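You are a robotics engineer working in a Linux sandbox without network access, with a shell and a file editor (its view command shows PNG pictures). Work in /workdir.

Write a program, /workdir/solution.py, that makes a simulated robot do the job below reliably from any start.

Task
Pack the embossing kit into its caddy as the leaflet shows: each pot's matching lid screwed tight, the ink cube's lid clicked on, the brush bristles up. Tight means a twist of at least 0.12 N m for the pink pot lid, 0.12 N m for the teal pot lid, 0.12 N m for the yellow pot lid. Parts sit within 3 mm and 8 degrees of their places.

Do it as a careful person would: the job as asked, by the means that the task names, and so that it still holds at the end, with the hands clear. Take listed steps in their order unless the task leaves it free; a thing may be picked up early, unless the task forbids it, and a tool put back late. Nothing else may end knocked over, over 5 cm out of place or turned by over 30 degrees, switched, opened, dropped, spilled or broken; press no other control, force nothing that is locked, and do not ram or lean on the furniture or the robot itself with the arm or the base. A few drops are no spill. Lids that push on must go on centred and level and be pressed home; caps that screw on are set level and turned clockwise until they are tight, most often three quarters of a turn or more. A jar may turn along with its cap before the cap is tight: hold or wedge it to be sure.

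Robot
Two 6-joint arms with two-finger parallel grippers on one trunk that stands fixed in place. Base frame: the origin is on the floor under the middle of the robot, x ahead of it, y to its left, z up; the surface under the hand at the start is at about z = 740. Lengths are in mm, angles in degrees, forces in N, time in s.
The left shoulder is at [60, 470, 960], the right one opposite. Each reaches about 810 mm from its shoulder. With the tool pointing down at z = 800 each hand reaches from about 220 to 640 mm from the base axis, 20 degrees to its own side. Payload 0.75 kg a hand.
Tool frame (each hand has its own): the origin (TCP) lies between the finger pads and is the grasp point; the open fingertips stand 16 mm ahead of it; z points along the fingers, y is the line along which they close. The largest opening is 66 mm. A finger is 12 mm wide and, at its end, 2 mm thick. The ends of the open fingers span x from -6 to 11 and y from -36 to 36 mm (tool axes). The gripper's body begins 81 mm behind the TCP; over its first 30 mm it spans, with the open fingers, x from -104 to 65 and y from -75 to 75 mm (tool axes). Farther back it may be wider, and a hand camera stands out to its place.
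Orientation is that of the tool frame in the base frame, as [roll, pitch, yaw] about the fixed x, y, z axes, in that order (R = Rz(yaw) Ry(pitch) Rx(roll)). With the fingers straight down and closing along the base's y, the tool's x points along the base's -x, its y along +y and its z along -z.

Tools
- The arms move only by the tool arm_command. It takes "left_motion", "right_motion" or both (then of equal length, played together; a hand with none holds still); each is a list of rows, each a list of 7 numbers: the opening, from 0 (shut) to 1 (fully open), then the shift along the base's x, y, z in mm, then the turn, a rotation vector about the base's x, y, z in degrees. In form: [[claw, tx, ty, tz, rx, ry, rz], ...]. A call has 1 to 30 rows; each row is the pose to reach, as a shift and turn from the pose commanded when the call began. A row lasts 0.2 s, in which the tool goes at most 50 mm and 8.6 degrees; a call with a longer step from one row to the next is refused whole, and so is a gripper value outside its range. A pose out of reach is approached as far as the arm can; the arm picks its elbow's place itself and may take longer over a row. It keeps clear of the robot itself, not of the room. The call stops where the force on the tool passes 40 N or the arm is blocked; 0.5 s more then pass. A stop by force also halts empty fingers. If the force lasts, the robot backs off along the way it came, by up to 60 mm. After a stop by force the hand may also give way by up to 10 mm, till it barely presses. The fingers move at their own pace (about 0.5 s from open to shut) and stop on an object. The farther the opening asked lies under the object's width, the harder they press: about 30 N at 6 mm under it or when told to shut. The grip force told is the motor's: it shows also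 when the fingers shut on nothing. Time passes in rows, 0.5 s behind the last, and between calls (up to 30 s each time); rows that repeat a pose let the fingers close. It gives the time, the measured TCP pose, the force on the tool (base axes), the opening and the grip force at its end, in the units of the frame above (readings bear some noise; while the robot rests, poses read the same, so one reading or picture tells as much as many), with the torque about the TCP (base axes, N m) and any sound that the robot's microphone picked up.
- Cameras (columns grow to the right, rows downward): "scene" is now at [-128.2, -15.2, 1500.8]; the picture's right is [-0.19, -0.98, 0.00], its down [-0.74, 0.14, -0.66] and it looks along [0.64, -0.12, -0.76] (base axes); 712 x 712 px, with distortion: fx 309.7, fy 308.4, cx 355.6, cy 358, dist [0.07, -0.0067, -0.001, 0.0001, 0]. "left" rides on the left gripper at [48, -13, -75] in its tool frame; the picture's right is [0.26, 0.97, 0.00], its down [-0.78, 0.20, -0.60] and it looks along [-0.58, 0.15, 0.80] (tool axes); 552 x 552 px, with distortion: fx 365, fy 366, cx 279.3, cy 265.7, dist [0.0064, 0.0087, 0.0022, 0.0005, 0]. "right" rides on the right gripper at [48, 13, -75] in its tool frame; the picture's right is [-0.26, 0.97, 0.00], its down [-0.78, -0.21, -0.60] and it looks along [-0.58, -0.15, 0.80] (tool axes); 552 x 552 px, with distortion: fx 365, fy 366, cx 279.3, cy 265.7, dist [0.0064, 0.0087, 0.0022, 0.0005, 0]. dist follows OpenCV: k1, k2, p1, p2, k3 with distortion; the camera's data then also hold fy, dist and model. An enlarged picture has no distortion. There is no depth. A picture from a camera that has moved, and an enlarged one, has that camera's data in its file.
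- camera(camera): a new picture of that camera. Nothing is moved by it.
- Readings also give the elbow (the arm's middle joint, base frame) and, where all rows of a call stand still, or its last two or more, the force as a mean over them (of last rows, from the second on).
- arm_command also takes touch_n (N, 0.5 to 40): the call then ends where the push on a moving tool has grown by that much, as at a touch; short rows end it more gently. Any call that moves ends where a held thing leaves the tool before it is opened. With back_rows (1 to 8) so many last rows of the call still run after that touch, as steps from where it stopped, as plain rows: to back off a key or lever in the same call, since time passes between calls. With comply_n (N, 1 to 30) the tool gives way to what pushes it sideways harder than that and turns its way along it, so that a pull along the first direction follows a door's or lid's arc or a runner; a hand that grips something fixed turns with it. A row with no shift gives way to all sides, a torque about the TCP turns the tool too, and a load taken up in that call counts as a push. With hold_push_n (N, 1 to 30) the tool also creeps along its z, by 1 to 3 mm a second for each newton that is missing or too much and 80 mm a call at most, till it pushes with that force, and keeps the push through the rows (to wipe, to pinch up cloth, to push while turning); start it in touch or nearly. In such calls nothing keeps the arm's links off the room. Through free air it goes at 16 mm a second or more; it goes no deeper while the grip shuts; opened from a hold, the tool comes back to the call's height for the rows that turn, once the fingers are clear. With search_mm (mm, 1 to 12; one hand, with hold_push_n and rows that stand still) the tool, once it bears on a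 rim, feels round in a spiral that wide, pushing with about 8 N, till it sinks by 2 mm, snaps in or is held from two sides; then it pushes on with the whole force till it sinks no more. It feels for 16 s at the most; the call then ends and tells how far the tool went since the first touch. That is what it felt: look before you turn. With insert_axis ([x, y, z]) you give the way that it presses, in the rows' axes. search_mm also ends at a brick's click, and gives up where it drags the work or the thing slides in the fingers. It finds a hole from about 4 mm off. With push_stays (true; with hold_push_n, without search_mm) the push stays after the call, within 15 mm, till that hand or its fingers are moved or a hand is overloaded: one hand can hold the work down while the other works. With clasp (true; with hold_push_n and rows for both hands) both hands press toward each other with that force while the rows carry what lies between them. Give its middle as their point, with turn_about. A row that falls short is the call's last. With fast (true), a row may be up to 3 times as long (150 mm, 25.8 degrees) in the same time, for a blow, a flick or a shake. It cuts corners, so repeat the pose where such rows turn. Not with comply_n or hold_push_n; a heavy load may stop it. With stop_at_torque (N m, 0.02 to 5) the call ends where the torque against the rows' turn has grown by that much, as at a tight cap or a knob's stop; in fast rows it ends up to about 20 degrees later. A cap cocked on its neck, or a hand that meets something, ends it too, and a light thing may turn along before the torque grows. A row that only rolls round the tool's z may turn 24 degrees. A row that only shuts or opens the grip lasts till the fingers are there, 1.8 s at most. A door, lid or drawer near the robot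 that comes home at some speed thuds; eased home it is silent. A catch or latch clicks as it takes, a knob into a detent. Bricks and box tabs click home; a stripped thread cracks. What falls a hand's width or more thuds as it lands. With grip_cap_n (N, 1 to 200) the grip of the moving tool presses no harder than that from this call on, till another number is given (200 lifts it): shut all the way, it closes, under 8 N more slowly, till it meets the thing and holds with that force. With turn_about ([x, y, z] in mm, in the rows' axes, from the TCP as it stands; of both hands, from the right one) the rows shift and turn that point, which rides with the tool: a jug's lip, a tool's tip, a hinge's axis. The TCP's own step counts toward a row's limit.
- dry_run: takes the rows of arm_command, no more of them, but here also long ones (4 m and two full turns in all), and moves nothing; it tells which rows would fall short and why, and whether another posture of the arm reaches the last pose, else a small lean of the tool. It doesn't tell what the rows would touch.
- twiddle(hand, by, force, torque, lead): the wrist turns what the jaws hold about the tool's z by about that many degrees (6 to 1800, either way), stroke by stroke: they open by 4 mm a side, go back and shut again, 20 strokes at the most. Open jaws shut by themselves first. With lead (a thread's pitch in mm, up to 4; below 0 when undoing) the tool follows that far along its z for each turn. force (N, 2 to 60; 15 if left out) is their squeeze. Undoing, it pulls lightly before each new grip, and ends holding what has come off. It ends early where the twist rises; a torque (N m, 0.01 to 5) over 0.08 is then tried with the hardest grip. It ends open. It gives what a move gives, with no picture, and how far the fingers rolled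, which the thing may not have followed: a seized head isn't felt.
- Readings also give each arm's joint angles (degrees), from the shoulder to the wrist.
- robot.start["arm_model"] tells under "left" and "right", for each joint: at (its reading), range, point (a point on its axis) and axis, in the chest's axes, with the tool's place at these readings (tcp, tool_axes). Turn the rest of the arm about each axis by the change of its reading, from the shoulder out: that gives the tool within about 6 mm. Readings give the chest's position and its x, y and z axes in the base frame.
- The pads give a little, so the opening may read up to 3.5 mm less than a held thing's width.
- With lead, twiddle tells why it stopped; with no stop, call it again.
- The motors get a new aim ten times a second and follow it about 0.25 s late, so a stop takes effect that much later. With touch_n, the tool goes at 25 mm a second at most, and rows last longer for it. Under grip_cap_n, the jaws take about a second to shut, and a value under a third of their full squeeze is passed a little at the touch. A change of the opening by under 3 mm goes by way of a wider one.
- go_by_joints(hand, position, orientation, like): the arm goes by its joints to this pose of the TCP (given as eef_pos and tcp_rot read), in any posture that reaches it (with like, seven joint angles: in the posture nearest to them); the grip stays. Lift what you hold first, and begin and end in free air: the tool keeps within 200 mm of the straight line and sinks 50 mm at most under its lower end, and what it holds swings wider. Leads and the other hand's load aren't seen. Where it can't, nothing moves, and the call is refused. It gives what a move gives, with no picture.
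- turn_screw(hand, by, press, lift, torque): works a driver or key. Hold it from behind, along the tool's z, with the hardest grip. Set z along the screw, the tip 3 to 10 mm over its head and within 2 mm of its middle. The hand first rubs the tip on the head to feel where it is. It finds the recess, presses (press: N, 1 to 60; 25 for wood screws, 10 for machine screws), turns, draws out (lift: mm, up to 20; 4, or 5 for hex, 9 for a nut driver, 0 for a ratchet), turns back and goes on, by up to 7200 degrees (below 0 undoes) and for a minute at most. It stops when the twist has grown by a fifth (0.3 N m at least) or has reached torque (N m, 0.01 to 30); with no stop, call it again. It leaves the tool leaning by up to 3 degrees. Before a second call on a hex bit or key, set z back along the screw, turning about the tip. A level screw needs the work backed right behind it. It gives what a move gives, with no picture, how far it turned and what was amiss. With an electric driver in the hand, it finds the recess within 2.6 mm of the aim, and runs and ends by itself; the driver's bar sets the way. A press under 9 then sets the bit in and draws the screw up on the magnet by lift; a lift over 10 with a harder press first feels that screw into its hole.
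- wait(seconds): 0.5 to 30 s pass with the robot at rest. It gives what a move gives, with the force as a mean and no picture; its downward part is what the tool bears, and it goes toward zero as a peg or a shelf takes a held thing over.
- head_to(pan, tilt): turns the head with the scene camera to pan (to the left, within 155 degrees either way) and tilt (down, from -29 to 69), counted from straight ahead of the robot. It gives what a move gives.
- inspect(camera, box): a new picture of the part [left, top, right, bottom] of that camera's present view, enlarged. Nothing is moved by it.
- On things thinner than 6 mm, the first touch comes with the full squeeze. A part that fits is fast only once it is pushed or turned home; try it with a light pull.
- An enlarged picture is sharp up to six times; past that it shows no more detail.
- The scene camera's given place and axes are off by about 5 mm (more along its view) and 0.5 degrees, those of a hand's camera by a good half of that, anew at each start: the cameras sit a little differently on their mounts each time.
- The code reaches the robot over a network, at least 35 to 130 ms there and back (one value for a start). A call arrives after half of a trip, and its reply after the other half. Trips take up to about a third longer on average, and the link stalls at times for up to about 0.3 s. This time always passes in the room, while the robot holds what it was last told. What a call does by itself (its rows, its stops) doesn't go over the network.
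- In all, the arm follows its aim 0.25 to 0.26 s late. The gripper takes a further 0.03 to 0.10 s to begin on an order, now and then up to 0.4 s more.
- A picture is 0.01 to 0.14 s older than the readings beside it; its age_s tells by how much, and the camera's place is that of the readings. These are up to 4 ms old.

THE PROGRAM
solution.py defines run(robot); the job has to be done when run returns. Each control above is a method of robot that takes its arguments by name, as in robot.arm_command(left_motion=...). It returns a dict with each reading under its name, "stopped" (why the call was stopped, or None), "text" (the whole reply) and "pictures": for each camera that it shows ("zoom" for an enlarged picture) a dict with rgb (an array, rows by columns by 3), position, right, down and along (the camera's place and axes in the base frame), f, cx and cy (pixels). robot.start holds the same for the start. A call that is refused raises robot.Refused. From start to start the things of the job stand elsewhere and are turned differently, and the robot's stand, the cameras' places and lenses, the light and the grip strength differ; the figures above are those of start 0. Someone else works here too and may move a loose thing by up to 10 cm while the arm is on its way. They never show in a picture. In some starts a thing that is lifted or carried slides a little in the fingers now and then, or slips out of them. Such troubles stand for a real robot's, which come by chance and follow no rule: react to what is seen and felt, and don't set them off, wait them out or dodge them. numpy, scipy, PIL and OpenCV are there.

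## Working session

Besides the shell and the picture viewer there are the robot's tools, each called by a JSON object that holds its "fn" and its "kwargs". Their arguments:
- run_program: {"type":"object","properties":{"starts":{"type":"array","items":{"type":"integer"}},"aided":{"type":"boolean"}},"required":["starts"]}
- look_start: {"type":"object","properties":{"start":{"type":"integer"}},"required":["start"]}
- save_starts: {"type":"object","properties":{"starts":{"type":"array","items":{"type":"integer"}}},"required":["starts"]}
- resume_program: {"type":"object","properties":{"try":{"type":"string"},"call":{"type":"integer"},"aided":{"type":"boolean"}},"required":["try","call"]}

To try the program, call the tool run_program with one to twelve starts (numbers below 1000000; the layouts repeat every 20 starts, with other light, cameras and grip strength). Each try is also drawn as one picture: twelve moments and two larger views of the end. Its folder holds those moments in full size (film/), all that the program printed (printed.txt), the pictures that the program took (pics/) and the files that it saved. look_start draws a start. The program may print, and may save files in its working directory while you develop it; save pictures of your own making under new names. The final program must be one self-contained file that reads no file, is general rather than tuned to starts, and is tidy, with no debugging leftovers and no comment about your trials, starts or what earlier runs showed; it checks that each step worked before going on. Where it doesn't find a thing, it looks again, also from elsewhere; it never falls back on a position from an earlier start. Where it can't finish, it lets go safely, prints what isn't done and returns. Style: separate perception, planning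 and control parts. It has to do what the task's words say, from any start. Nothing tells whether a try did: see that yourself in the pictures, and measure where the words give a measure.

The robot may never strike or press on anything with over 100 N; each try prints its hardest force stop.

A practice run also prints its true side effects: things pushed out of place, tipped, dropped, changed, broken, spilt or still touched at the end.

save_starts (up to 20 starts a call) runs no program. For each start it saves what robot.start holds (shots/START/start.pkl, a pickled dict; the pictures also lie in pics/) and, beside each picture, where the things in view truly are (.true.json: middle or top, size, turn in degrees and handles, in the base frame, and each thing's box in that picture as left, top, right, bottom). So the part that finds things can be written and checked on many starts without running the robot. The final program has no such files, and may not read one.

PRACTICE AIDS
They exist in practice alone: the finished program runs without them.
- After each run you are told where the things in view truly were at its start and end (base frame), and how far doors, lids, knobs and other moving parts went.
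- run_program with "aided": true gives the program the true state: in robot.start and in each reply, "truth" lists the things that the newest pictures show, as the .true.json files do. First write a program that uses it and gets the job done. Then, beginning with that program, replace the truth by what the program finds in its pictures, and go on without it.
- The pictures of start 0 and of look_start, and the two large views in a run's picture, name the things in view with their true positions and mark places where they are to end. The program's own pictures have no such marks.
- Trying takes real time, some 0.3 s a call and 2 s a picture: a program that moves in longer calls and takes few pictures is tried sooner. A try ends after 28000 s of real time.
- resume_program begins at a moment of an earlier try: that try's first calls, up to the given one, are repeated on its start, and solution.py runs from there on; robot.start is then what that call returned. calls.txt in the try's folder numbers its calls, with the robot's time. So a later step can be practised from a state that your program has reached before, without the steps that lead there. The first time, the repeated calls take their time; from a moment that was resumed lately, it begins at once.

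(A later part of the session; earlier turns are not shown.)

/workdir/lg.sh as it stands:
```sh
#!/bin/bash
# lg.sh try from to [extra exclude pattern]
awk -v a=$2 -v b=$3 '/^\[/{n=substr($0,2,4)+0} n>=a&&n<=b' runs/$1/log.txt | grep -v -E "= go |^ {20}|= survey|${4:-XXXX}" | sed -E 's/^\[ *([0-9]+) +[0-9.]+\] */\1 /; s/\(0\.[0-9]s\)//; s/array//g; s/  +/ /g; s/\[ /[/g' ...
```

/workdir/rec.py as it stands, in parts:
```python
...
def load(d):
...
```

```bash
cd /workdir && W=200 ./lg.sh 047_start53 587 680 | head -70; grep -n ">>" runs/047_start53/log.txt | head; sed -n 5,16p runs/047_start53/log.txt | cut -c18-140; grep -h -A8 "click_on [lr]" runs/04[567]*/log.txt | grep "press\|>>" | tr -s ' ' | cut -c1-130 | head -40
```

```text
587 carry ink cube lid
587 pick right Hold(ink cube lid,right,pitch 0,cost 0.2)
589 = measure ink cube lid sup 0.98 like 0.80 shown 1.00 doubt 0.00 at [460.1 -259. 755. ] lean 0.0 ERR [-0.8 0.4 0.4] tilt 0 
591 = home_in miss [-0.24 -0.03 17.82] 
598 = lower () left -0.3 miss [0.76 -0.26 -0.33] turn [0. 0.3 -0.2] F [-5.5 -2.9 3.3] 
598 = come_down miss [0.8 -0.3 -0.3 0. 0.3 -0.2] 
599 = grip gap 40.1 force 21.7 
601 = grasp_on change [0.6 -0.1 -0.2 0.1 0.8 0. ] sup [0.81, 0.81, 0.82, 0.81, 0.81, 0.81, 0.81] at [457.6 -260.9 773.7] lean 1.6 ERR [0.4 0.4 0.1] tilt 1 
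601 put right None
603 = grasp_on change [0.2 0.1 -0.2 -0.1 -0.4 -0.1] sup [0.71, 0.71, 0.71, 0.71, 0.71, 0.71, 0.39] at [426.8 -56.4 884.4] lean 0.6 ERR [0.2 0.4 0.6] tilt 1 
603 = measure ink cube sup 0.88 like 0.80 shown 0.80 doubt 0.00 at [419. -70.1 770.1] lean 0.0 ERR [1. 0.6 0.4] tilt 0 
603 hover right <[419. -70.1 783.9] lean 0> <[420. -67.1 793.8] lean 179> 17
605 = grasp_on change [0.1 0. -0.2 -0.1 -0.2 -0. ] sup [0.72, 0.72, 0.39, 0.72, 0.72, 0.72, 0.72] at [419.9 -70.7 804.3] lean 0.5 ERR [0.5 0.5 0.6] tilt 1 
607 = lower (12,) left 11.7 miss [0.17 0.05 11.72] turn [0.4 0.2 0.2] F [-2.9 -4.2 2.9] 
607 = home_in miss [0.17 0.05 11.72] 
612 = lower () left 1.8 miss [0.68 0.43 1.75] turn [0.4 0.4 -0.1] F [-2.4 -3.9 7.6] 
613 = press 4.0 at [419.6 -69.8 779.5] F [7.2 8.1 8. ] M [-0.12 0.23 -0.05] q [49. 48. 65. -2. 68. -20.] 
615 >> ['heard: snap']
615 = grip gap 54.1 force 0.1 
616 = let_go true (([410., -71., 785.]), 153.0, 0) in caddy [-35.67 -34.09 25. ] rel 181.0 turned 0 
616 STEP
622 fasten ink cube lid
622 click_on right Hold(ink cube lid,right,pitch 0,cost 0.0)
624 = measure ink cube lid sup 0.96 like 0.79 shown 1.00 doubt 0.00 at [419.3 -69.6 785.6] lean 0.0 ERR [-0.3 1.1 0.9] tilt 0 
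626 = home_in miss [-0.16 -0.17 16.75] 
630 = lower () left 0.6 miss [0.42 0.37 0.63] turn [-0.8 0.3 0. ] F [-9.3 -10.6 2.4] 
630 = come_down miss [0.5 0.6 0.6 -0.8 0.3 0. ] 
631 = press 14.0 at [419.8 -69.2 791.8] F [8.5 8.9 18.9] M [-0.24 0.26 -0.04] q [50. 47. 65. -3. 70. -20.] 
633 = let_go true (([410., -72., 785.]), 154.0, 0) in caddy [-36.57 -34.52 25. ] rel 180.0 turned 0 
633 !! click_on the ink cube lid has not clicked
633 STEP
637 fasten ink cube lid
637 click_on right Hold(ink cube lid,right,pitch 0,cost 0.0)
639 = measure ink cube lid sup 0.97 like 0.78 shown 1.00 doubt 0.00 at [419.4 -69.8 785.8] lean 0.0 ERR [0.6 1.5 1. ] tilt 0 
640 = home_in miss [-0.7 -0.26 14.25] 
645 = lower () left 0.4 miss [-0.06 0.15 0.36] turn [-0.3 -0. 0.2] F [-2.1 -2.5 5.5] 
645 = come_down miss [-0.1 0.2 0.4 -0.3 -0. 0.2] 
646 = press 14.0 at [419.1 -69.9 791.8] F [-3.5 -5.5 13.7] M [0.35 -0.24 -0.05] q [50. 47. 66. -3. 69. -20.] 
648 = let_go true (([409., -72., 785.]), 153.0, 0) in caddy [-37. -33.62 25. ] rel 181.0 turned 0 
648 !! click_on the ink cube lid has not clicked
648 STEP
652 fasten ink cube lid
652 click_on right Hold(ink cube lid,right,pitch 0,cost 0.0)
654 = measure ink cube lid sup 0.98 like 0.79 shown 1.00 doubt 0.00 at [418.7 -70.3 785.6] lean 0.0 ERR [1. 0.6 0.8] tilt 0 
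656 = home_in miss [-0.26 -0.1 18.18] 
661 = lower () left 0.7 miss [0.58 0.58 0.68] turn [-0.2 0.3 0.1] F [-6.3 -6.3 1.6] 
661 = come_down miss [0.6 0.6 0.7 -0.2 0.3 0.1] 
662 = press 14.0 at [419.3 -69.9 791.6] F [10.2 12.5 18.6] M [-0.21 0.25 -0.02] q [49. 47. 66. -3. 69. -20.] 
664 = let_go true (([409., -72., 785.]), 153.0, 0) in caddy [-37. -33.62 25. ] rel 181.0 turned 0 
664 !! click_on the ink cube lid has not clicked
664 STEP
668 fasten ink cube lid
668 click_on right Hold(ink cube lid,right,pitch 0,cost 0.0)
670 = measure ink cube lid sup 0.98 like 0.79 shown 1.00 doubt 0.00 at [418.6 -70.3 785.3] lean 0.0 ERR [1. 0.6 0.5] tilt 0 
671 = home_in miss [0. -0.13 14.94] 
676 = lower () left 0.8 miss [0.14 0.21 0.81] turn [-0.5 0.2 0.1] F [-12.1 -14.3 2.7] 
676 = come_down miss [0.2 0.3 0.8 -0.5 0.2 0.1] 
677 = press 14.0 at [418.8 -70.2 791.7] F [10.5 12.6 18.6] M [-0.21 0.3 -0.02] q [50. 47. 66. -3. 69. -20.] 
679 = let_go true (([408., -71., 785.]), 153.0, 0) in caddy [-36.54 -32.29 25. ] rel 181.0 turned 0 
679 !! click_on the ink cube lid has not clicked
679 STEP
621:[ 615 1080.2]         >> ['heard: snap']
   caddy              at [401.3 -25.5 759.9] lean 0.0 yaw 63.4 TRUE (array([392., -27., 760.]), 63.0, 0)
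   brush stand        at [ 466.7 -344.4  759.9] lean 0.0 ERR [-0.2 -0.3  0.3] tilt 0
   pink pot           at [348.  239.4 773. ] lean 0.0 ERR [ 0.5 -0.3 -0.1] tilt 0
   teal pot           at [547.7 238.7 773. ] lean 0.1 ERR [ 0.4 -0.1 -0.1] tilt 0
   yellow pot         at [563.8 325.8 773. ] lean 0.0 ERR [ 0.6 -0.7 -0.2] tilt 0
   pink lid           at [549.3 -55.3 755. ] lean 0.0 ERR [0.1 0.3 0.1] tilt 0
   teal lid           at [ 609.5 -294.5  752.1] lean 18.4 ERR [-0.7  0.4 -0.6] tilt 19
   yellow lid         at [ 332.9 -258.1  755. ] lean 0.0 ERR [-0.1  0.   0.3] tilt 0
   ink cube           at [338.  177.2 763.2] lean 0.1 ERR [ 0.6 -0.9  0.1] tilt 0
   ink cube lid       at [ 460.3 -258.4  755. ] lean 0.0 ERR [-0.6  0.5  0.3] tilt 0
   brush              at [ 466.4 -344.2  802.5] lean 0.1 ERR [-0.1  0.1 -0.2] tilt 0 (10.3s)
ibrate left
[ 669 1216.1] >> ['heard: snap']
[ 669 1216.1] = press 14.0 at [503.3 7.4 790.5] F [10.4 -9.4 17.1] M [ 0.12 0.02 -0.13] q [-40. 60. 46. -25. 60. 64.] (0.0s)
[ 897 1586.9] >> ['heard: snap']
[ 897 1586.9] = press 14.0 at [561.8 -60.4 789.6] F [ 4.9 3.5 13.8] M [ 0.07 -0.41 0.17] q [ 44. 57. 50. -21. 51. 57.] (0.0s)
[ 766 1361.7] >> ['heard: snap']
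[ 766 1361.7] = press 14.0 at [ 491. -230.1 789.6] F [ 6.1 3.1 13.8] M [-0.03 0.13 0.08] q [28. 38. 83. 3. 60. 37.] (0.0s)
[ 758 1315.9] >> ['heard: snap']
[ 758 1315.9] = press 14.0 at [323.4 -2.8 789.5] F [ 7.3 12.1 17.3] M [-0.27 0.14 0. ] q [ 59. 47. 65. 2. 69. -13.] (0.0s)
[ 801 1380.6] >> ['heard: snap']
[ 801 1380.6] = press 14.0 at [ 565.8 -121.4 790.3] F [12.3 10.7 16.4] M [-0.33 0.16 -0.05] q [36. 53. 56. -7. 53. 24.] (0.0s)
[ 631 1168.8] >> ['heard: snap']
[ 631 1168.8] = press 14.0 at [362.9 -97.1 789.8] F [ 3.7 4.6 13.6] M [-0.27 -0.01 0.06] q [52. 36. 86. -0. 56. -4.] (0.0s)
[ 925 1521.0] >> ['heard: snap']
[ 925 1521.0] = press 14.0 at [486.3 61.8 790.7] F [ 12.9 -10.9 17.8] M [ 0.09 0.19 -0.03] q [-43. 56. 49. -6. 71. 50.] (0.0s)
[ 631 1107.3] = press 14.0 at [419.8 -69.2 791.8] F [ 8.5 8.9 18.9] M [-0.24 0.26 -0.04] q [ 50. 47. 65. -3. 70. -20.] (0.0s)
[ 646 1132.4] = press 14.0 at [419.1 -69.9 791.8] F [-3.5 -5.5 13.7] M [ 0.35 -0.24 -0.05] q [ 50. 47. 66. -3. 69. -20.] (0.0s)
[ 662 1158.7] = press 14.0 at [419.3 -69.9 791.6] F [10.2 12.5 18.6] M [-0.21 0.25 -0.02] q [ 49. 47. 66. -3. 69. -20.] (0.0s)
[ 677 1183.8] = press 14.0 at [418.8 -70.2 791.7] F [10.5 12.6 18.6] M [-0.21 0.3 -0.02] q [ 50. 47. 66. -3. 69. -20.] (0.0s)
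[ 692 1208.9] = press 14.0 at [417.9 -69.8 791.9] F [-5.3 -8.8 13.1] M [ 0.37 -0.26 0.03] q [ 50. 47. 66. -3. 69. -19.] (0.0s)
[ 706 1232.9] = press 14.0 at [417.8 -70.8 791.7] F [11. 12.5 18.4] M [-0.25 0.26 -0.03] q [ 50. 46. 67. -3. 68. -19.] (0.0s)
[ 721 1258.1] = press 14.0 at [417.9 -70. 791.9] F [-7.3 -7.4 14.2] M [ 0.32 -0.31 -0.04] q [ 50. 47. 66. -3. 69. -20.] (0.0s)
[ 735 1282.2] = press 14.0 at [418.1 -70.3 791.5] F [12. 12.9 16.5] M [-0.15 0.3 -0.03] q [ 50. 47. 66. -3. 69. -19.] (0.0s)
[ 749 1306.2] = press 14.0 at [419.1 -68.3 791.7] F [10.9 11.7 17.8] M [-0.32 0.31 0. ] q [ 50. 47. 66. -3. 68. -19.] (0.0s)
[ 762 1329.3] = press 14.0 at [419. -68.9 791.6] F [ 7.2 7.4 16.6] M [ 0.08 0.24 -0.04] q [ 50. 47. 66. -3. 69. -20.] (0.0s)
[ 779 1356.4] = press 14.0 at [418.3 -68.8 791.7] F [11. 12.7 18.6] M [-0.23 0.22 -0.03] q [ 50. 47. 65. -3. 70. -20.] (0.0s)
[ 808 1418.5] >> ['heard: snap']
[ 808 1418.5] = press 14.0 at [561.7 -47.5 790.5] F [ 8.2 6.9 15.5] M [0.25 0.13 0.02] q [ 46. 56. 52. -24. 46. 37.] (0.0s)
[ 659 1187.4] >> ['heard: snap']
[ 659 1187.4] = press 14.0 at [399.6 -54.1 789.6] F [ 6.9 6.8 16.1] M [-0.4 0.03 0.04] q [ 49. 48. 65. 1. 70. -37.] (0.0s)
[ 730 1248.6] >> ['heard: snap']
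[ 730 1248.6] = press 14.0 at [343.7 -79.8 790.3] F [-4.4 -6.4 14.2] M [ 0.1 -0.42 -0.02] q [ 53. 40. 79. 0. 64. -36.] (0.0s)
```

```bash
cd /workdir && for f in runs/04[4567]*/log.txt; do echo "== $f"; grep -B2 -A4 "heard: snap" $f | grep -v "home_in\|come_down\|STEP\|survey\|= go" | tr -s ' ' | cut -c1-125; done 2>&1 | head -120
```

```text
== runs/044_start40/log.txt
[ 690 1187.2] = lower () left -0.6 miss [ 0.43 -0. -0.61] turn [-0.4 -0. -0.1] F [-8. -6. 4.9] (0.0s)
[ 691 1188.6] >> ['heard: snap']
[ 691 1188.6] = press 14.0 at [ 503.8 -178.4 789.9] F [15.4 8.9 18.6] M [-0.1 0.22 0. ] q [34. 47. 66. -2. 67. 25.] (0.0s)
[ 693 1191.1] = let_go true (array([ 508., -177., 784.]), -172.0, 0) in caddy [-35. -33.45 24. ] rel 0.0 turned 0 (0.0s)
== runs/044_start41/log.txt
[ 640 1146.8] = lower () left 0.7 miss [0.84 0.92 0.7 ] turn [ 0.7 -0.4 0.2] F [-3.4 -4.1 6.7] (0.0s)
[ 641 1148.0] >> ['heard: snap']
[ 641 1148.0] = press 4.0 at [414.3 28.3 777.6] F [ 5.3 7.5 10.4] M [-0.18 -0.14 -0.03] q [ 58. 59. 43. -8. 68. -125.] (0.0s)
[ 643 1150.6] = grip gap 53.8 force 0.1 (0.0s)
[ 644 1152.2] = let_go true (array([420., 28., 784.]), 4.0, 0) in caddy [-35.36 -32.61 24. ] rel 0.0 turned 0 (0.0s)
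== runs/044_start49/log.txt
[ 713 1222.9] = lower () left 0.5 miss [0.41 0.15 0.54] turn [-0.3 -0.1 0.3] F [-0.6 -0.9 3.9] (0.0s)
[ 714 1224.5] >> ['heard: snap']
[ 714 1224.5] = press 14.0 at [408.9 2. 789.9] F [ 7.5 8.8 16. ] M [ 0.03 -0.1 -0.01] q [ 52. 52. 56. 7. 63. -36.] (0.0s)
[ 716 1227.1] = let_go true (array([402., 1., 784.]), 88.0, 0) in caddy [-36.86 -33.31 24. ] rel 0.0 turned 0 (0.0s)
== runs/045_start43/log.txt
[ 668 1214.5] = lower () left 0.7 miss [ 1.05 -0.23 0.66] turn [-0.3 0.5 0.1] F [-15.4 14.4 5. ] (0.0s)
[ 669 1216.1] >> ['heard: snap']
[ 669 1216.1] = press 14.0 at [503.3 7.4 790.5] F [10.4 -9.4 17.1] M [ 0.12 0.02 -0.13] q [-40. 60. 46. -25. 60. 64.] (0.0s)
[ 671 1218.7] = let_go true (array([497., 5., 784.]), -88.0, 0) in caddy [-35.57 -32.38 24. ] rel 269.0 turned 0 (0.0s)
== runs/045_start47/log.txt
[ 613 1131.5] = lower (12,) left 11.6 miss [-1.65 -0.62 11.64] turn [-0.4 0. 0.3] F [-4.3 -3.9 3.4] (0.0s)
[ 621 1140.5] >> ['heard: snap']
[ 621 1140.5] = lower () left 0.1 miss [ 0.7 -0.41 0.08] turn [ 0.3 -0.2 -0.1] F [-5.2 -6.3 6. ] (0.0s)
[ 622 1141.8] = press 4.0 at [479.9 -17. 777.7] F [ 0.3 -0.8 7.1] M [ 0.23 -0.26 -0.06] q [ 46. 51. 62. 8. 45. -24.] (0.0s)
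[ 624 1144.5] = grip gap 53.9 force 0.1 (0.0s)
[ 625 1146.1] = let_go true (array([479., -14., 784.]), 152.0, 0) in caddy [-35.98 -32.92 24. ] rel 91.0 turned 0 (0.0s)
== runs/045_start48/log.txt
[2115 3607.1] = lower () left 7.7 miss [1.17 1.42 7.66] turn [-0.4 0.4 0.1] F [-15.7 -15.8 8.9] (0.0s)
[2116 3611.9] >> ['heard: snap']
[2116 3611.9] = press 3.0 at [455.5 -18.2 786.3] F [-7.7 -7.8 6.7] M [ 0.21 -0.17 0.02] q [ 45. 63. 37. 9. 72. -46.] (0.0s)
[2118 3614.2] = lower () left 7.0 miss [2.4 2.43 7.05] turn [-0.4 0.3 -0.1] F [-19.5 -19.8 9.3] (0.0s)
[2119 3619.0] = press 3.0 at [455.4 -17.8 786.2] F [ 7.2 6.6 11.5] M [-0.05 -0.01 0.04] q [ 45. 63. 36. 9. 73. -46.] (0.0s)
[2121 3621.3] = lower () left 6.6 miss [2.89 3.44 6.66] turn [-0.7 0.5 -0.2] F [-11.5 -11.3 9.9] (0.0s)
== runs/045_start57/log.txt
[ 896 1585.3] = lower () left 0.6 miss [-0.94 -0. 0.65] turn [ 0.5 -0. -0.2] F [3.2 2.6 3.3] (0.0s)
[ 897 1586.9] >> ['heard: snap']
[ 897 1586.9] = press 14.0 at [561.8 -60.4 789.6] F [ 4.9 3.5 13.8] M [ 0.07 -0.41 0.17] q [ 44. 57. 50. -21. 51. 57.] (0.0s)
[ 899 1589.7] = let_go true (array([566., -56., 784.]), 2.0, 0) in caddy [-37.13 -31.72 24. ] rel 90.0 turned 0 (0.0s)
== runs/045_start79/log.txt
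[1041 1780.4] = lower (12,) left 8.3 miss [-0.17 -1.61 8.34] turn [ 0. 1.4 -0.4] F [-2.7 -3. 3.2] (0.0s)
[1049 1789.2] >> ['heard: snap']
[1049 1789.2] = lower () left 0.2 miss [0.93 0.08 0.17] turn [1. 0.9 0. ] F [-6.5 -6.9 6.7] (0.0s)
[1050 1790.4] = press 4.0 at [491.8 -31.5 778.2] F [ 5.5 6.5 10.1] M [-0.4 0.06 -0.07] q [ 47. 57. 49. -10. 64. 50.] (0.0s)
[1052 1793.1] = grip gap 54.0 force 0.2 (0.0s)
[1053 1794.7] = let_go true (array([490., -34., 784.]), 3.0, 0) in caddy [-36.73 -32.12 24. ] rel 180.0 turned 0 (0.0s)
== runs/046_start42/log.txt
[ 765 1360.2] = lower () left 0.3 miss [0.82 0.36 0.3 ] turn [-0.3 -0. -0.1] F [0.5 0.4 5.4] (0.0s)
[ 766 1361.7] >> ['heard: snap']
[ 766 1361.7] = press 14.0 at [ 491. -230.1 789.6] F [ 6.1 3.1 13.8] M [-0.03 0.13 0.08] q [28. 38. 83. 3. 60. 37.] (0.0s)
[ 768 1364.4] = let_go true (array([ 487., -234., 784.]), 79.0, 0) in caddy [-35.48 -32.36 24. ] rel 180.0 turned 0 (0.0s)
== runs/046_start43/log.txt
[ 671 1204.9] = lower () left 1.3 miss [0.32 0.01 1.31] turn [0.1 0.5 0.3] F [-15.4 -15.7 5.7] (0.0s)
[ 672 1206.1] >> ['heard: snap']
[ 672 1206.1] = press 4.0 at [498.4 1.8 778.4] F [-0.1 -0.6 7.3] M [ 0.19 -0.36 -0.07] q [ 44. 65. 35. 13. 67. -51.] (0.0s)
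[ 674 1208.7] = grip gap 54.2 force 0.0 (0.0s)
[ 675 1210.3] = let_go true (array([493., -1., 784.]), 0.0, 0) in caddy [-37. -33. 24.] rel 180.0 turned 0 (0.0s)
== runs/046_start44/log.txt
[ 757 1314.5] = lower () left 0.3 miss [0.19 0.03 0.3 ] turn [-0.3 0. 0.1] F [-2.5 -5. 3.6] (0.0s)
[ 758 1315.9] >> ['heard: snap']
[ 758 1315.9] = press 14.0 at [323.4 -2.8 789.5] F [ 7.3 12.1 17.3] M [-0.27 0.14 0. ] q [ 59. 47. 65. 2. 69. -13.] (0.0s)
[ 760 1318.4] = let_go true (array([327., -5., 784.]), -20.0, 0) in caddy [-37.31 -32.94 24. ] rel 1.0 turned 0 (0.0s)
== runs/046_start45/log.txt
== runs/046_start46/log.txt
[ 800 1379.2] = lower () left 0.2 miss [0.14 0.21 0.24] turn [ 0.7 -0.6 0. ] F [-11.1 -7.3 2.7] (0.0s)
[ 801 1380.6] >> ['heard: snap']
[ 801 1380.6] = press 14.0 at [ 565.8 -121.4 790.3] F [12.3 10.7 16.4] M [-0.33 0.16 -0.05] q [36. 53. 56. -7. 53. 24.] (0.0s
[ 803 1383.1] = let_go true (array([ 574., -120., 784.]), 105.0, 0) in caddy [-35.73 -32.87 24. ] rel 90.0 turned 0 (0.0s)
== runs/046_start48/log.txt
[ 938 1529.8] = lower (12,) left 9.4 miss [-0.65 -1.15 9.38] turn [-0.5 -0.5 0.2] F [-1.9 -2.4 3.9] (0.0s)
[ 943 1534.8] >> ['heard: snap']
[ 943 1534.8] = lower () left -0.0 miss [0.37 0.6 0. ] turn [ 0.1 -1. -0.1] F [10. 8.6 10.2] (0.0s)
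[ 944 1535.9] = press 4.0 at [469.6 -4.2 778. ] F [ 6.3 4.7 11.5] M [-0.08 0.34 0.14] q [ 44. 56. 52. 18. 56. -52.] (0.0s)
[ 946 1538.4] = grip gap 53.9 force 0.1 (0.0s)
[ 947 1540.0] = let_go true (array([476., -3., 784.]), -92.0, 0) in caddy [-36.89 -32.31 24. ] rel 0.0 turned 0 (0.0s)
== runs/047_start45/log.txt
[ 630 1167.3] = lower () left 0.4 miss [-0.07 -0.48 0.44] turn [-0.4 0.7 0.4] F [-3.8 -5. 3.7] (0.0s)
[ 631 1168.8] >> ['heard: snap']
[ 631 1168.8] = press 14.0 at [362.9 -97.1 789.8] F [ 3.7 4.6 13.6] M [-0.27 -0.01 0.06] q [52. 36. 86. -0. 56. -4.] (0.0s)
[ 633 1171.4] = let_go true (array([361., -95., 784.]), -125.0, 0) in caddy [-36.71 -33.2 24. ] rel 181.0 turned 0 (0.0s)
== runs/047_start51/log.txt
[ 924 1519.4] = lower () left 0.0 miss [-0.3 0.67 0.04] turn [0.6 0. 0.1] F [-14.9 14.6 3. ] (0.0s)
[ 925 1521.0] >> ['heard: snap']
[ 925 1521.0] = press 14.0 at [486.3 61.8 790.7] F [ 12.9 -10.9 17.8] M [ 0.09 0.19 -0.03] q [-43. 56. 49. -6. 71. 50.] (0.0s
[ 927 1523.6] = let_go true (array([480., 58., 784.]), -90.0, 0) in caddy [-36. -32. 24.] rel 180.0 turned 0 (0.0s)
== runs/047_start52/log.txt
[ 792 1394.4] = lower (12,) left 9.8 miss [0.21 0.52 9.83] turn [-0.2 1.5 0.3] F [-19.8 -19.8 0.2] (0.0s)
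[ 804 1407.8] >> ['heard: snap']
[ 804 1407.8] = lower () left -0.8 miss [-0.33 -0.15 -0.78] turn [-1.7 3.2 -0.1] F [3.8 3.7 9.2] (0.0s)
[ 805 1409.8] = press 4.0 at [447.3 -51. 777.7] F [-5.2 -4.5 8.3] M [ 0.22 -0.07 0.02] q [47. 69. 24. 1. 92. 45.] (0.0s)
[ 807 1412.4] = grip gap 54.1 force 0.0 (0.0s)
[ 808 1414.0] = let_go true (array([449., -42., 784.]), 89.0, 0) in caddy [-36.44 -32.64 24. ] rel 90.0 turned 0 (0.0s)
== runs/047_start53/log.txt
[ 612 1076.5] = lower () left 1.8 miss [0.68 0.43 1.75] turn [ 0.4 0.4 -0.1] F [-2.4 -3.9 7.6] (0.0s)
[ 613 1077.7] = press 4.0 at [419.6 -69.8 779.5] F [7.2 8.1 8. ] M [-0.12 0.23 -0.05] q [ 49. 48. 65. -2. 68. -20.] (0.0s)
[ 615 1080.2] >> ['heard: snap']
[ 615 1080.2] = grip gap 54.1 force 0.1 (0.0s)
[ 616 1081.8] = let_go true (array([410., -71., 785.]), 153.0, 0) in caddy [-35.67 -34.09 25. ] rel 181.0 turned 0 (0.0s)
== runs/047_start54/log.txt
[ 807 1416.9] = lower () left 0.7 miss [ 0.07 -0.03 0.69] turn [-0.7 -0.4 -0.4] F [-10.8 -10.9 5.9] (0.0s)
[ 808 1418.5] >> ['heard: snap']
[ 808 1418.5] = press 14.0 at [561.7 -47.5 790.5] F [ 8.2 6.9 15.5] M [0.25 0.13 0.02] q [ 46. 56. 52. -24. 46. 37.] (0.0s)
[ 810 1421.0] = let_go true (array([562., -52., 784.]), -75.0, 0) in caddy [-36.29 -32.25 24. ] rel 181.0 turned 0 (0.0s)
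== runs/047_start55/log.txt
[ 658 1186.0] = lower () left 0.6 miss [1.52 1.83 0.59] turn [-0.3 0.1 0.1] F [2.5 2.6 5.1] (0.0s)
[ 659 1187.4] >> ['heard: snap']
[ 659 1187.4] = press 14.0 at [399.6 -54.1 789.6] F [ 6.9 6.8 16.1] M [-0.4 0.03 0.04] q [ 49. 48. 65. 1. 70. -37.] (0.0s)
[ 661 1190.1] = let_go true (array([403., -63., 784.]), 91.0, 0) in caddy [-36.59 -33.37 24. ] rel 90.0 turned 0 (0.0s)
== runs/047_start58/log.txt
[ 729 1247.0] = lower () left 0.5 miss [0.62 1.76 0.52] turn [-2. 1.9 -0. ] F [ -8.4 -12.4 2.6] (0.0s)
[ 730 1248.6] >> ['heard: snap']
[ 730 1248.6] = press 14.0 at [343.7 -79.8 790.3] F [-4.4 -6.4 14.2] M [ 0.1 -0.42 -0.02] q [ 53. 40. 79. 0. 64. -36.] (0.0s)
[ 732 1251.2] = let_go true (array([353., -81., 784.]), 89.0, 0) in caddy [-35.44 -32.62 24. ] rel 270.0 turned 0 (0.0s)
```

```bash
cd /workdir && W=190 ./lg.sh 047_start52 13 56 | head -20;  W=190 ./lg.sh 047_start52 150 200 | head -40; W=190 ./lg.sh 047_start52 695 808 "come_down\|home_in"| head -70
```

```text
13 calibrate left
16 = calibrate True sup 0.98 like 0.75 shown 0.95 doubt 0.00 errors [-0.4 -0.1 -0.1 0.7 0.6 -1. -3.9 -5.6 0.2 0.7 1.3 1.9 -0.1 0.1 -0. ] worst 0.1 
19 = calibrate True sup 0.98 like 0.84 shown 0.95 doubt 0.00 errors [0.2 0.1 0.7 0. -0.4 -0.4 -0.8 -7.4 3.6 3.1 -0.7 -2.1 -0.1 -0. -0. ] worst 12.8 
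23 = calibrate True sup 0.99 like 0.84 shown 0.95 doubt 0.00 errors [0.3 -0.3 1.2 -0.1 -0.4 -0.2 -0.6 -10.6 2.3 3.4 -1.1 -3.2 -0.1 -0.1 0. ] worst 14.7 
25 = calibrate True sup 0.99 like 0.80 shown 0.89 doubt 0.00 errors [0.4 -0.2 1.1 -0.2 -0.4 -0. -1. -10.5 2.4 3.5 -1.2 -3.3 -0.2 -0.2 0. ] worst 15.0 
28 = calibrate True sup 0.99 like 0.87 shown 0.98 doubt 0.00 errors [0.4 -0.1 1.1 -0.2 -0.4 -0. -0.5 -10.7 3.3 3.5 -1.3 -3.5 -0.2 -0.2 0. ] worst 15.3 
31 = calibrate True sup 0.99 like 0.85 shown 0.93 doubt 0.00 errors [0.4 -0.1 1.2 -0.3 -0.4 0. -0.5 -10.7 3.4 3.5 -1.3 -3.5 -0.2 -0.2 0. ] worst 15.4 
31 !! calibrate the left hand's views of the caddy don't agree
31 STEP
36 calibrate left
39 = calibrate True sup 0.99 like 0.78 shown 0.93 doubt 0.00 errors [-0.2 0.3 0.1 0.7 0.1 -0.9 -0.6 -7. -0.5 3.2 -1.1 -4. -0. 0. -0. ] worst 0.2 
42 = calibrate True sup 0.98 like 0.82 shown 0.96 doubt 0.00 errors [0.2 -0. 0.8 0.1 -0.2 -0.4 0.1 -9.4 2. 3.3 -1.2 -4.1 -0.1 0. 0. ] worst 1.7 
46 = calibrate True sup 0.98 like 0.84 shown 0.94 doubt 0.00 errors [0.2 -0.1 0.8 0.1 -0.1 -0.4 -0. -9.9 1.6 3.3 -1.2 -4.1 -0. 0. 0. ] worst 1.9 
48 = calibrate True sup 0.99 like 0.79 shown 0.90 doubt 0.00 errors [0.4 0. 0.8 -0.2 -0.2 -0. -0.7 -10.2 2.5 3.5 -1.3 -3.9 -0.1 -0.2 0. ] worst 1.9 
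51 = calibrate True sup 0.98 like 0.85 shown 0.98 doubt 0.00 errors [0.4 -0.1 1. -0.2 -0.3 -0. -0.2 -10.9 3. 3.6 -1.3 -3.8 -0.2 -0.2 0. ] worst 2.2 
53 = calibrate True sup 0.99 like 0.87 shown 0.98 doubt 0.00 errors [0.4 0.1 1.1 -0.2 -0.4 -0. 0. -10.8 4.4 3.6 -1.4 -3.8 -0.2 -0.2 0. ] worst 2.2 
53 STEP
153 carry yellow pot
153 pick right Hold(yellow pot,right,pitch 0,cost 0.1)
156 = measure yellow pot sup 0.88 like 0.15 shown 1.00 doubt 0.00 at [363.9 -8.7 772.9] lean 0.0 ERR [-0.7 -0.8 -0.3] tilt 0 
157 = home_in miss [0.64 0.01 14.05] 
160 = lower () left -1.6 miss [-0.46 -0.9 -1.56] turn [-0.3 0.3 -0.1] F [-8.3 -13. 3. ] 
160 = come_down miss [-0.4 -0.9 -1.6 -0.3 0.3 -0.1] 
161 = grip gap 38.8 force 19.6 
163 = grasp_on change [-1. -0.1 0. 0.1 -0.2 -0. ] sup [0.9, 0.9, 0.9, 0.9, 0.9, 0.9, 0.5] at [364.1 -8.2 792.8] lean 0.4 ERR [-0.2 -1.6 -0.3] tilt 0 
163 put right None
165 !! grasp_on the yellow pot is not to be made out in the hand
165 STEP
165 carry_on right
170 = grasp_on change [-0.1 -0.2 19. 0.6 0.2 -0. ] sup [0.13, 0.43, 0.43, 0.32, 0.89, 0.14, 0.04] at [365.7 -6.9 782.1] lean 0.9 ERR [-0.6 -1.2 0.1] tilt 1 
170 put right None
172 = grasp_on change [0. -0. -0. -0. 0. -0.] sup [0.88, 0.88, 0.88, 0.88, 0.88, 0.88, 0.42] at [526.1 -150.3 852.9] lean 0.1 ERR [-0.4 -1.8 1. ] tilt 0 
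172 = measure caddy sup 0.88 like 0.78 shown 0.25 doubt 0.00 at [480. -88.2 759.5] lean 0.0 yaw -90.2 TRUE (([480., -79., 760.]), -90.0, 0) 
172 hover right <[510.7 -158.3 779.5] lean 0> <[513.8 -157. 806.4] lean 179> 25
174 = grasp_on change [-0. -0. 0.1 -0. -0. -0. ] sup [0.87, 0.87, 0.87, 0.87, 0.87, 0.87, 0.4] at [508.5 -160.3 798.1] lean 0.7 ERR [-0. -1.2 1.5] tilt 1 
174 = lower (20,) left 18.5 miss [-2.04 -1.78 18.48] turn [-0.4 0.5 -0.1] F [4.6 3.5 1.3] 
175 = home_in miss [-0.19 -0.19 18.07] 
180 = lower () left 1.2 miss [0.96 0.66 1.23] turn [-0.4 0.3 -0. ] F [-8.3 -6. 4.7] 
182 = grip gap 53.4 force 0.0 
183 = let_go true (([513., -149., 780.]), 39.0, 0) in caddy [70. 32. 20.] 
183 STEP
189 carry teal pot
189 pick right Hold(teal pot,right,pitch -20,cost 0.4)
191 = measure teal pot sup 0.56 like 0.43 shown 1.00 doubt 0.04 at [508.8 -90.4 794.5] lean 0.1 ERR [1.9 -5.3 10.5] tilt 12 
192 = home_in miss [0.32 0.51 9.98] 
195 = lower () left -2.7 miss [0.04 -1.29 -2.69] turn [-1.1 0.7 -0.2] F [-6.4 -5.2 1.9] 
195 = come_down miss [0.2 -1.1 -2.7 -1.1 0.7 -0.2] 
196 = grip gap 39.1 force 20.2 
198 = grasp_on change [-0.9 -0.1 10.7 -2.3 10.7 1.4] sup [0.32, 0.6, 0.23, 0.4, 0.72, 0.71, 0.72] at [510.8 -91.7 800.6] lean 11.7 ERR [3.2 -4.2 1.6] tilt 12 
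198 put right None
200 = grasp_on change [-0.5 0.5 0.7 -1. -0.1 0.5] sup [0.8, 0.8, 0.3, 0.8, 0.8, 0.8, 0.8] at [484.4 -83.8 855.9] lean 1.2 ERR [2.3 -3.6 0.9] tilt 3 
200 = measure caddy sup 0.88 like 0.86 shown 0.25 doubt 0.00 at [477.2 -90.2 759.9] lean 0.0 yaw -90.3 TRUE (([478., -82., 760.]), -90.0, 0) 
200 hover right <[508.2 -90.4 779.9] lean 0> <[502.6 -87.6 795.9] lean 151> 25
695 = press 0.0 at [508.4 -159.4 807.6] F [-13.2 -9.9 3.8] M [0.05 -0.25 0.03] q [36. 40. 76. -1. 50. -1.] 
695 = twist False 
697 = let_go true (([510., -150., 801.]), -51.0, 0) in caddy [70. 31. 41.] rel 347.0 turned 450 
699 = measure yellow lid sup 0.90 like 1.00 shown 1.00 doubt 0.00 at [508.2 -159.3 801.1] lean 0.0 ERR [0. -0. 0.1] tilt 0 
699 STEP
703 carry ink cube
703 pick left Hold(ink cube,left,pitch -20,cost 2.5)
705 = measure ink cube sup 0.90 like 0.74 shown 1.00 doubt 0.02 at [590.4 237.5 762.8] lean 0.1 ERR [-1.9 -5.3 -0.1] tilt 0 
708 = home_in miss [-0.32 -0.43 14.24] 
712 = lower () left -2.3 miss [-1.45 0.67 -2.25] turn [-0. 0.4 0.3] F [-3.9 2.1 4.1] 
712 = come_down miss [-1.4 0.7 -2.3 -0. 0.4 0.3] 
713 = grip gap 38.8 force 20.2 
715 = grasp_on change [-0.5 0.2 4.7 0.2 1.3 -0.1] sup [0.56, 0.81, 0.69, 0.81, 0.81, 0.81, 0.58] at [590.9 238.4 774.6] lean 1.9 ERR [-1.7 -3.8 -2.3] tilt 1 
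715 put left None
715 !! put the hand has no room at the ink cube
715 STEP
717 carry_on left
722 = grasp_on change [0. -0. -0. 0. -0. -0.] sup [0.81, 0.81, 0.7, 0.81, 0.81, 0.8, 0.8] at [590. 238.8 780.7] lean 2.1 ERR [-1.2 -3.8 -2.2] tilt 1 
722 put left <[344.5 -3.8 763.2] lean 0>
722 hover left <[344.5 -3.8 763.2] lean 0> <[346.1 -0.5 779.7] lean 159> 25
724 = grasp_on change [-0. -0. 0.1 -0.1 0.4 0.1] sup [0.81, 0.81, 0.8, 0.8, 0.81, 0.81, 0.85] at [344.7 -2.5 788.3] lean 0.7 ERR [3.2 -1. 1.2] tilt 1 
725 = lower (20,) left 19.2 miss [-0.97 1.22 19.19] turn [0.7 -0.1 -0. ] F [-7.7 9.8 3.1] 
728 = home_in miss [0.29 0.45 18.97] 
734 = lower () left 2.2 miss [-0.42 -1.83 2.16] turn [0.3 -0.2 0.5] F [-9.5 12.1 8.2] 
736 = grip gap 52.4 force 0.1 
737 = let_go true (([346., 6., 763.]), 151.0, 0) in caddy [-86. -133. 3.] 
737 STEP
744 carry ink cube
744 pick right Hold(ink cube,right,pitch 0,cost 0.9)
747 = measure ink cube sup 0.81 like 0.56 shown 1.00 doubt 0.01 at [345. -2.5 763. ] lean 0.0 ERR [0.2 -0.7 -0.1] tilt 0 
749 = home_in miss [-0.36 -0.52 14.42] 
751 = lower () left 0.7 miss [0.15 -1.33 0.69] turn [-0.9 0.4 0.1] F [-11.3 -18.1 3.7] 
751 = come_down miss [0.2 -1.1 0.6 -0.9 0.4 0.1] 
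752 = grip gap 39.2 force 19.8 
754 = grasp_on change [-2.2 -0.1 1.4 -0.2 0.4 0. ] sup [0.45, 0.56, 0.71, 0.6, 0.71, 0.65, 0.5] at [345.8 -4.3 779. ] lean 1.2 ERR [-0.1 -0.9 -2. ] tilt 0 
754 put right None
756 = grasp_on change [0.1 -0. 0.7 -0.2 -0.2 0.1] sup [0.72, 0.72, 0.72, 0.6, 0.59, 0.72, 0.48] at [443.6 -38.4 861.5] lean 0.0 ERR [-0.4 -1. -1.5] tilt 1 
756 = measure caddy sup 0.83 like 0.87 shown 0.18 doubt 0.00 at [477.8 -88.4 759.5] lean 0.0 yaw -90.2 TRUE (([479., -80., 760.]), -90.0, 0) 
756 hover right <[445. -52.3 769.7] lean 0> <[445.3 -50.9 787.4] lean 180> 25
758 = grasp_on change [-0.2 0.1 0.3 -0.1 -0. -0.2] sup [0.73, 0.56, 0.63, 0.63, 0.64, 0.72, 0.54] at [445. -53. 790.5] lean 0.5 ERR [-0.2 -0.9 -1. ] tilt 0 
758 = lower (20,) left 19.5 miss [0.29 -0.56 19.53] turn [-0.3 0.4 0.3] F [5.8 7.4 2. ] 
762 = home_in miss [0.58 0.34 33.46] 
767 = lower () left -0.6 miss [-0.59 -0.25 -0.65] turn [-1.8 2.4 -0.1] F [-11. -12.9 3.8] 
769 = grip gap 52.0 force 0.2 
770 = let_go true (([448., -42., 770.]), 180.0, 0) in caddy [-37. -32. 10.] 
770 STEP
777 carry ink cube lid
777 pick right Hold(ink cube lid,right,pitch 0,cost 0.3)
779 = measure ink cube lid sup 0.87 like 0.89 shown 1.00 doubt 0.00 at [556.8 -250. 755.1] lean 0.0 ERR [-1.4 1.1 0.2] tilt 0 
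781 = home_in miss [0.7 0.2 17.64] 
784 = lower () left 0.0 miss [0.16 0.04 0.01] turn [-0.6 0.8 0.2] F [-21. -10.3 3.4] 
784 = come_down miss [0.3 0.2 -0.1 -0.6 0.8 0.2] 
785 = grip gap 40.3 force 19.9 
787 = grasp_on change [-0.1 -0.1 -0.9 0.2 -0.7 -0. ] sup [0.89, 0.89, 0.89, 0.89, 0.89, 0.89, 0.89] at [555. -251.1 774.1] lean 0.3 ERR [-1.3 0.3 1.2] tilt 1 
787 put right None
789 = grasp_on change [-0. 0. -0.1 -0.2 -0.4 -0. ] sup [0.75, 0.75, 0.61, 0.75, 0.75, 0.75, 0.75] at [458.6 -62.7 880.5] lean 0.2 ERR [-0.5 -1.6 0.5] tilt 1 
789 = measure ink cube sup 0.84 like 0.93 shown 0.58 doubt 0.00 at [447.5 -51. 770.6] lean 0.0 ERR [1. -1. 0.5] tilt 0 
789 hover right <[447.5 -51. 784.4] lean 0> <[451.2 -52.1 793.5] lean 178> 17
791 = grasp_on change [0.1 0. 0.1 -0.2 0.6 -0.1] sup [0.85, 0.85, 0.85, 0.85, 0.85, 0.85, 0.85] at [450. -50.8 801.4] lean 0.4 ERR [0.8 -1.6 0.4] tilt 1 
792 = lower (12,) left 9.8 miss [0.21 0.52 9.83] turn [-0.2 1.5 0.3] F [-19.8 -19.8 0.2] 
797 = home_in miss [0.44 0.94 34.88] 
804 >> ['heard: snap']
804 = lower () left -0.8 miss [-0.33 -0.15 -0.78] turn [-1.7 3.2 -0.1] F [3.8 3.7 9.2] 
805 = press 4.0 at [447.3 -51. 777.7] F [-5.2 -4.5 8.3] M [0.22 -0.07 0.02] q [47. 69. 24. 1. 92. 45.] 
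807 = grip gap 54.1 force 0.0 
808 = let_go true (([449., -42., 784.]), 89.0, 0) in caddy [-36.44 -32.64 24. ] rel 90.0 turned 0 
808 STEP
```

```bash
cd /workdir && W=190 ./lg.sh 047_start52 110 153 "come_down"| head -30; grep -n "teal pot  " runs/047_start52/log.txt | head -8 | tr -s ' '; cat > /tmp/q.py <<'EOF'
import pickle,sys,numpy as np
np.set_printoptions(precision=1,suppress=True,linewidth=200)
d,side,a,b=sys.argv[1:5]; f=open(f'runs/{d}/rec.pkl','rb')
for n in range(int(b)+1):
    name,kw,r=pickle.load(f)
    if n>=int(a) and side+'_eef_pos' in r:
        rows=kw.get(side+'_motion'); print(n,name,len(rows or []),np.array(rows[-1][1:]) if rows else '',r[side+'_eef_pos'],r[side+'_joint angles'],r[side+'_ft_force'],r[side+'_finger_gap'])
EOF
cp /tmp/q.py q.py; python q.py 047_start52 right 789 806; cat src/b_kin.py
```

```text
110 = grip gap 52.9 force 0.0 
111 = let_go true (([513., -6., 780.]), 71.0, 0) in caddy [-70.47 31.23 20. ] 
111 STEP
118 carry teal pot
118 pick left Hold(teal pot,left,pitch -40,cost 2.7)
120 = measure teal pot sup 0.79 like 0.54 shown 1.00 doubt 0.00 at [435. 214.4 773. ] lean 0.1 ERR [2. -5.8 0. ] tilt 0 
122 = home_in miss [0.68 -0.21 15.29] 
127 = lower () left -0.6 miss [-0.14 0.07 -0.55] turn [0.6 0.3 -0. ] F [-7.2 8. 4.8] 
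128 = grip gap 38.5 force 20.3 
130 = grasp_on change [-0.6 0. -0.3 0.2 0. -0.1] sup [0.51, 0.51, 0.34, 0.33, 0.37, 0.34, 0.47] at [434.7 213.5 791.9] lean 0.9 ERR [1.9 -6.1 -0.1] tilt 0 
130 put left None
133 = grasp_on change [0.2 0.1 0. -0.2 0. 0.1] sup [0.51, 0.51, 0.22, 0.3, 0.51, 0.51, 0.51] at [486.1 -40.3 856.4] lean 0.4 ERR [-1.6 0.3 -0.6] tilt 1 
133 = measure caddy sup 0.97 like 0.90 shown 0.39 doubt 0.00 at [482.9 -84.6 759.3] lean 0.1 yaw -89.3 TRUE (([483., -77., 760.]), -89.0, 0) 
133 hover left <[513.9 -84.2 779.3] lean 0> <[510.8 -81.4 789.7] lean 140> 25
135 = grasp_on change [0. 0. -0.1 -0.1 0.4 0.1] sup [0.49, 0.48, 0.25, 0.28, 0.48, 0.53, 0.44] at [513.3 -81.7 800. ] lean 1.2 ERR [-1.1 -0.6 0.7] tilt 1 
136 = lower (20,) left 20.4 miss [0.04 -1.99 20.43] turn [-0.2 -0. -0.1] F [3.3 -3.4 4.4] 
138 = home_in miss [0.5 0.19 19.11] 
143 = lower () left 1.2 miss [-0.01 -0.42 1.17] turn [0.4 -0.3 -0. ] F [-4.2 5.5 4.7] 
145 = grip gap 53.4 force 0.1 
146 = let_go true (([512., -79., 780.]), 111.0, 0) in caddy [0. 32. 20.] 
146 STEP
153 carry yellow pot
153 pick right Hold(yellow pot,right,pitch 0,cost 0.1)
8: teal pot at [439.9 216. 773. ] lean 0.0 ERR [ 0. 0.5 -0. ] tilt 0
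36: teal pot at [439.9 216. 773. ] lean 0.0 ERR [ 0. 0.5 -0. ] tilt 0
63: teal pot at [439.9 216. 773. ] lean 0.0 ERR [-0. 0.5 -0. ] tilt 0
90: teal pot at [439.9 216. 773. ] lean 0.0 ERR [ 0. 0.5 -0. ] tilt 0
126: teal pot at [439.9 216. 773. ] lean 0.0 ERR [ 0.5 -0.9 -0.1] tilt 0
162: teal pot sits at [511.1 -88.2 780.2] lean 0.9 ERR [-0.3 -0.6 0.2] tilt 0
205: teal pot at [502.5 -86.6 797.5] lean 12.3 ERR [ -1.9 -11.5 13.5] tilt 12
241: teal pot sits at [509.4 -89.7 779.8] lean 0.9 ERR [-0.1 -0.1 -0.2] tilt 0
790 arm_command 9 [-10.2  10.1 -83.3  -0.7   0.5   0.2] [458.3, -43.3, 810.3] [46.9, 62.5, 0.0, 34.4, 0.1, 85.4, 45.3] [3.8, 3.9, 4.2] 40.3
792 arm_command 3 [ 1.   0.6 -3.5  0.   0.7  0.3] [455.9, -42.9, 803.2] [46.9, 63.7, 0.0, 33.4, 0.8, 86.0, 44.7] [-19.8, -19.8, 0.2] 40.3
793 arm_command 2 [ 2.6  1.5  8.9  0.4 -0.6 -0.3] [458.2, -40.6, 811.5] [46.9, 64.5, 0.0, 30.2, 0.8, 88.1, 44.8] [-20.4, -20.6, -0.4] 40.3
794 arm_command 2 [ 0.2 -0.1  8.5 -0.4  0.4 -0.2] [458.0, -42.6, 814.9] [46.9, 64.6, 0.0, 29.3, 0.4, 89.5, 45.2] [-16.9, -19.1, -0.9] 40.3
795 arm_command 2 [-0.8  0.7  3.3  0.2  0.3  0.5] [458.4, -40.9, 822.7] [46.9, 65.4, 0.0, 26.4, 0.6, 91.7, 45.2] [-19.1, -21.2, 0.4] 40.3
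796 arm_command 2 [-0.3  0.3  7.9 -0.2  0.3 -0.2] [457.2, -41.1, 827.8] [46.9, 65.6, 0.0, 25.0, 0.8, 93.3, 45.2] [-17.3, -17.4, 0.3] 40.3
797 arm_command 2 [ 0.9 -0.9  5.  -0.3 -0.2 -0. ] [456.6, -42.0, 828.2] [46.9, 65.6, 0.0, 24.9, 0.8, 93.7, 45.2] [-11.5, -11.0, -1.6] 40.3
798 arm_command 3 [ -1.2  -1.5 -15.9  -0.9   0.8  -0. ] [456.5, -44.0, 820.4] [46.9, 67.2, 0.0, 23.1, 0.4, 94.7, 45.2] [-16.6, -18.0, 0.9] 40.3
799 arm_command 3 [ 1.6  3.1 -8.   0.6 -0.1  0. ] [458.2, -41.7, 812.4] [46.9, 68.9, 0.0, 21.2, 0.6, 94.6, 45.2] [-14.2, -15.9, 1.4] 40.3
800 arm_command 3 [-2.7 -2.1 -7.8 -1.   1.2  0. ] [457.1, -41.4, 808.3] [46.9, 69.2, 0.0, 21.4, 0.8, 94.4, 45.2] [-0.5, -0.9, 2.5] 40.3
801 arm_command 3 [ 1.1 -0.8 -4.1 -0.3 -0.2  0. ] [456.6, -41.9, 802.8] [46.9, 69.6, 0.0, 21.7, 0.8, 94.0, 45.2] [4.8, 6.5, 3.5] 40.3
802 arm_command 3 [ 0.2 -0.3 -6.6 -0.2  0.   0. ] [456.8, -43.2, 795.4] [46.9, 70.7, 0.0, 21.0, 0.6, 94.1, 45.2] [-11.2, -11.5, 2.6] 40.3
803 arm_command 2 [ 0.7  2.  -3.6  0.5 -0.  -0.1] [457.2, -42.5, 794.3] [46.9, 70.7, 0.0, 21.2, 0.8, 93.6, 45.2] [-11.8, -11.7, 6.4] 40.3
804 arm_command 2 [-3.4 -3.1 -6.5 -0.9  1.   0.1] [456.0, -43.0, 792.5] [46.8, 69.4, 0.0, 24.0, 0.9, 91.9, 45.2] [3.8, 3.7, 9.2] 40.3
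805 arm_command 7 [-1.2 -0.2 -1.7  0.1 -0.2 -0.1] [456.1, -42.9, 792.6] [46.8, 69.5, 0.0, 24.0, 0.9, 92.0, 45.2] [-5.2, -4.5, 8.3] 40.3
806 arm_command 2 [ 5.3  3.8 18.8  1.5 -1.5  0. ] [456.9, -41.9, 793.1] [46.9, 71.0, 0.0, 20.7, 0.9, 93.8, 45.3] [-14.1, -14.8, -0.8] 40.3


# ---------------------------------------------------------------- kinematics

FLANGE = np.array([[0.0, 0, 1], [0, 1, 0], [-1, 0, 0]])     # tool axes when the arm points straight ahead


class Chain:
    """An arm with a spherical wrist. Angles count the same way round for both arms."""

    def __init__(self, model, chest):
        points = np.array(model["point"]) + chest
        self.shoulder = points[1]
        upper = points[3] - points[1]
        self.upper = np.linalg.norm(upper)
        self.fore = np.linalg.norm(points[5] - points[3])
        self.hand = np.linalg.norm(np.array(model["tcp"]) + chest - points[5])
        outward = np.cross(model["axis"][1], Z)
        self.crook = np.degrees(np.arctan2(upper @ outward, upper[2])) - model["at"][1]

    def links(self, q):
        """The joints' axes, a point on each, and the tool's pose."""
        rotation, axes = np.eye(3), []
        for axis, angle in zip((Z, Y, Y, X, Y, X), q - np.array([0, 0, 90, 0, 0, 0])):
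            axes.append(rotation @ axis)
            rotation = rotation @ turn(axis * angle)
        elbow = self.shoulder + turn(axes[1] * (q[1] + self.crook)) @ Z * self.upper
        wrist = elbow + axes[3] * self.fore
        points = [self.shoulder, self.shoulder, elbow, wrist, wrist, wrist]
        return np.array(axes), np.array(points), pose(wrist + axes[5] * self.hand, rotation @ FLANGE)

    def forward(self, q):
        return self.links(q)[2]

    def solve(self, frame, reserve=0.2):
        """Joint angles for a tool pose, with the elbow up, the wrist bent down and some reach in reserve."""
        x, y, z = frame[:3, 3] - frame[:3, 2] * self.hand - self.shoulder
        span = np.clip(np.linalg.norm([x, y, z]), 50, self.upper + self.fore - reserve)
        at_shoulder = np.arccos((self.upper ** 2 + span ** 2 - self.fore ** 2) / (2 * self.upper * span))
        at_wrist = np.arccos((self.fore ** 2 + span ** 2 - self.upper ** 2) / (2 * self.fore * span))
        rise = np.arctan2(z, np.hypot(x, y))
        waist, lift, pitch = np.degrees([np.arctan2(y, x), np.pi / 2 - rise - at_shoulder, at_wrist - rise])
        lift -= self.crook
        rest = (turn(Z * waist) @ turn(Y * pitch)).T @ frame[:3, :3] @ FLANGE.T
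        wrist = [np.arctan2(rest[1, 0], -rest[2, 0]), np.arccos(np.clip(rest[0, 0], -1, 1)),
                 np.arctan2(rest[0, 1], rest[0, 2])]
        return np.r_[waist, lift, pitch - lift + 90, np.degrees(wrist)]

    def slopes(self, q, point):
        """Shift of a point of the tool and turn of the tool per degree of each joint."""
        axes, points, tool = self.links(q)
        return np.r_[np.radians(np.cross(axes, apply(tool, point) - points)).T, axes.T]


def pose_read(reply, side):
    rotation = Rotation.from_euler("xyz", reply[f"{side}_tcp_rot"], degrees=True)
    return pose(reply[f"{side}_eef_pos"], rotation.as_matrix())


def pose_of_camera(picture):
    axes = np.array([picture["right"], picture["down"], picture["along"]]).T
    return pose(picture["position"], Rotation.from_matrix(axes).as_matrix())


class ArmModel:
    """Where tool and hand camera truly are at given joint readings."""

    ERROR_SIZES = np.array([1.2, 0.7, 0.7, 3, 3, 4] + [12, 12, 3] + [3] * 3 + [0.4] * 3)

    def __init__(self, start, side):
        self.side = side
        self.chain = Chain(start["arm_model"][side], np.array(start["chest position"]))
        self.mount = inverse(pose_read(start, side)) @ pose_of_camera(start["pictures"][side])
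        self.errors = np.zeros(15)      # of the joints' zeros, the shoulder's place and the camera's mount

    def tool(self, q):
        return nudged(self.chain.forward(q + self.errors[:6]), self.errors[6:9])

    def camera(self, q):
        return self.tool(q) @ nudged(self.mount, self.errors[9:])

    def joints(self, tool):
        return self.chain.solve(nudged(tool, -self.errors[6:9]), 4) - self.errors[:6]

    def joints_for_shift(self, q, point, shift, joints, facing=None):
        """Joint angles that shift a point of the tool with some joints only, turning the tool least."""
        q, weights = q.copy(), np.array([10, 10, 10, 1, 1, 3])
        place = apply(self.tool(q), point) + shift
        facing = self.tool(q) if facing is None else facing
        for _ in range(3):
            miss = np.r_[place - apply(self.tool(q), point), step_between(self.tool(q), facing)[3:]]
            slopes = self.chain.slopes(q + self.errors[:6], point)[:, joints]
            q[joints] += np.linalg.lstsq(slopes * weights[:, None], miss * weights, rcond=None)[0]
        return q
```

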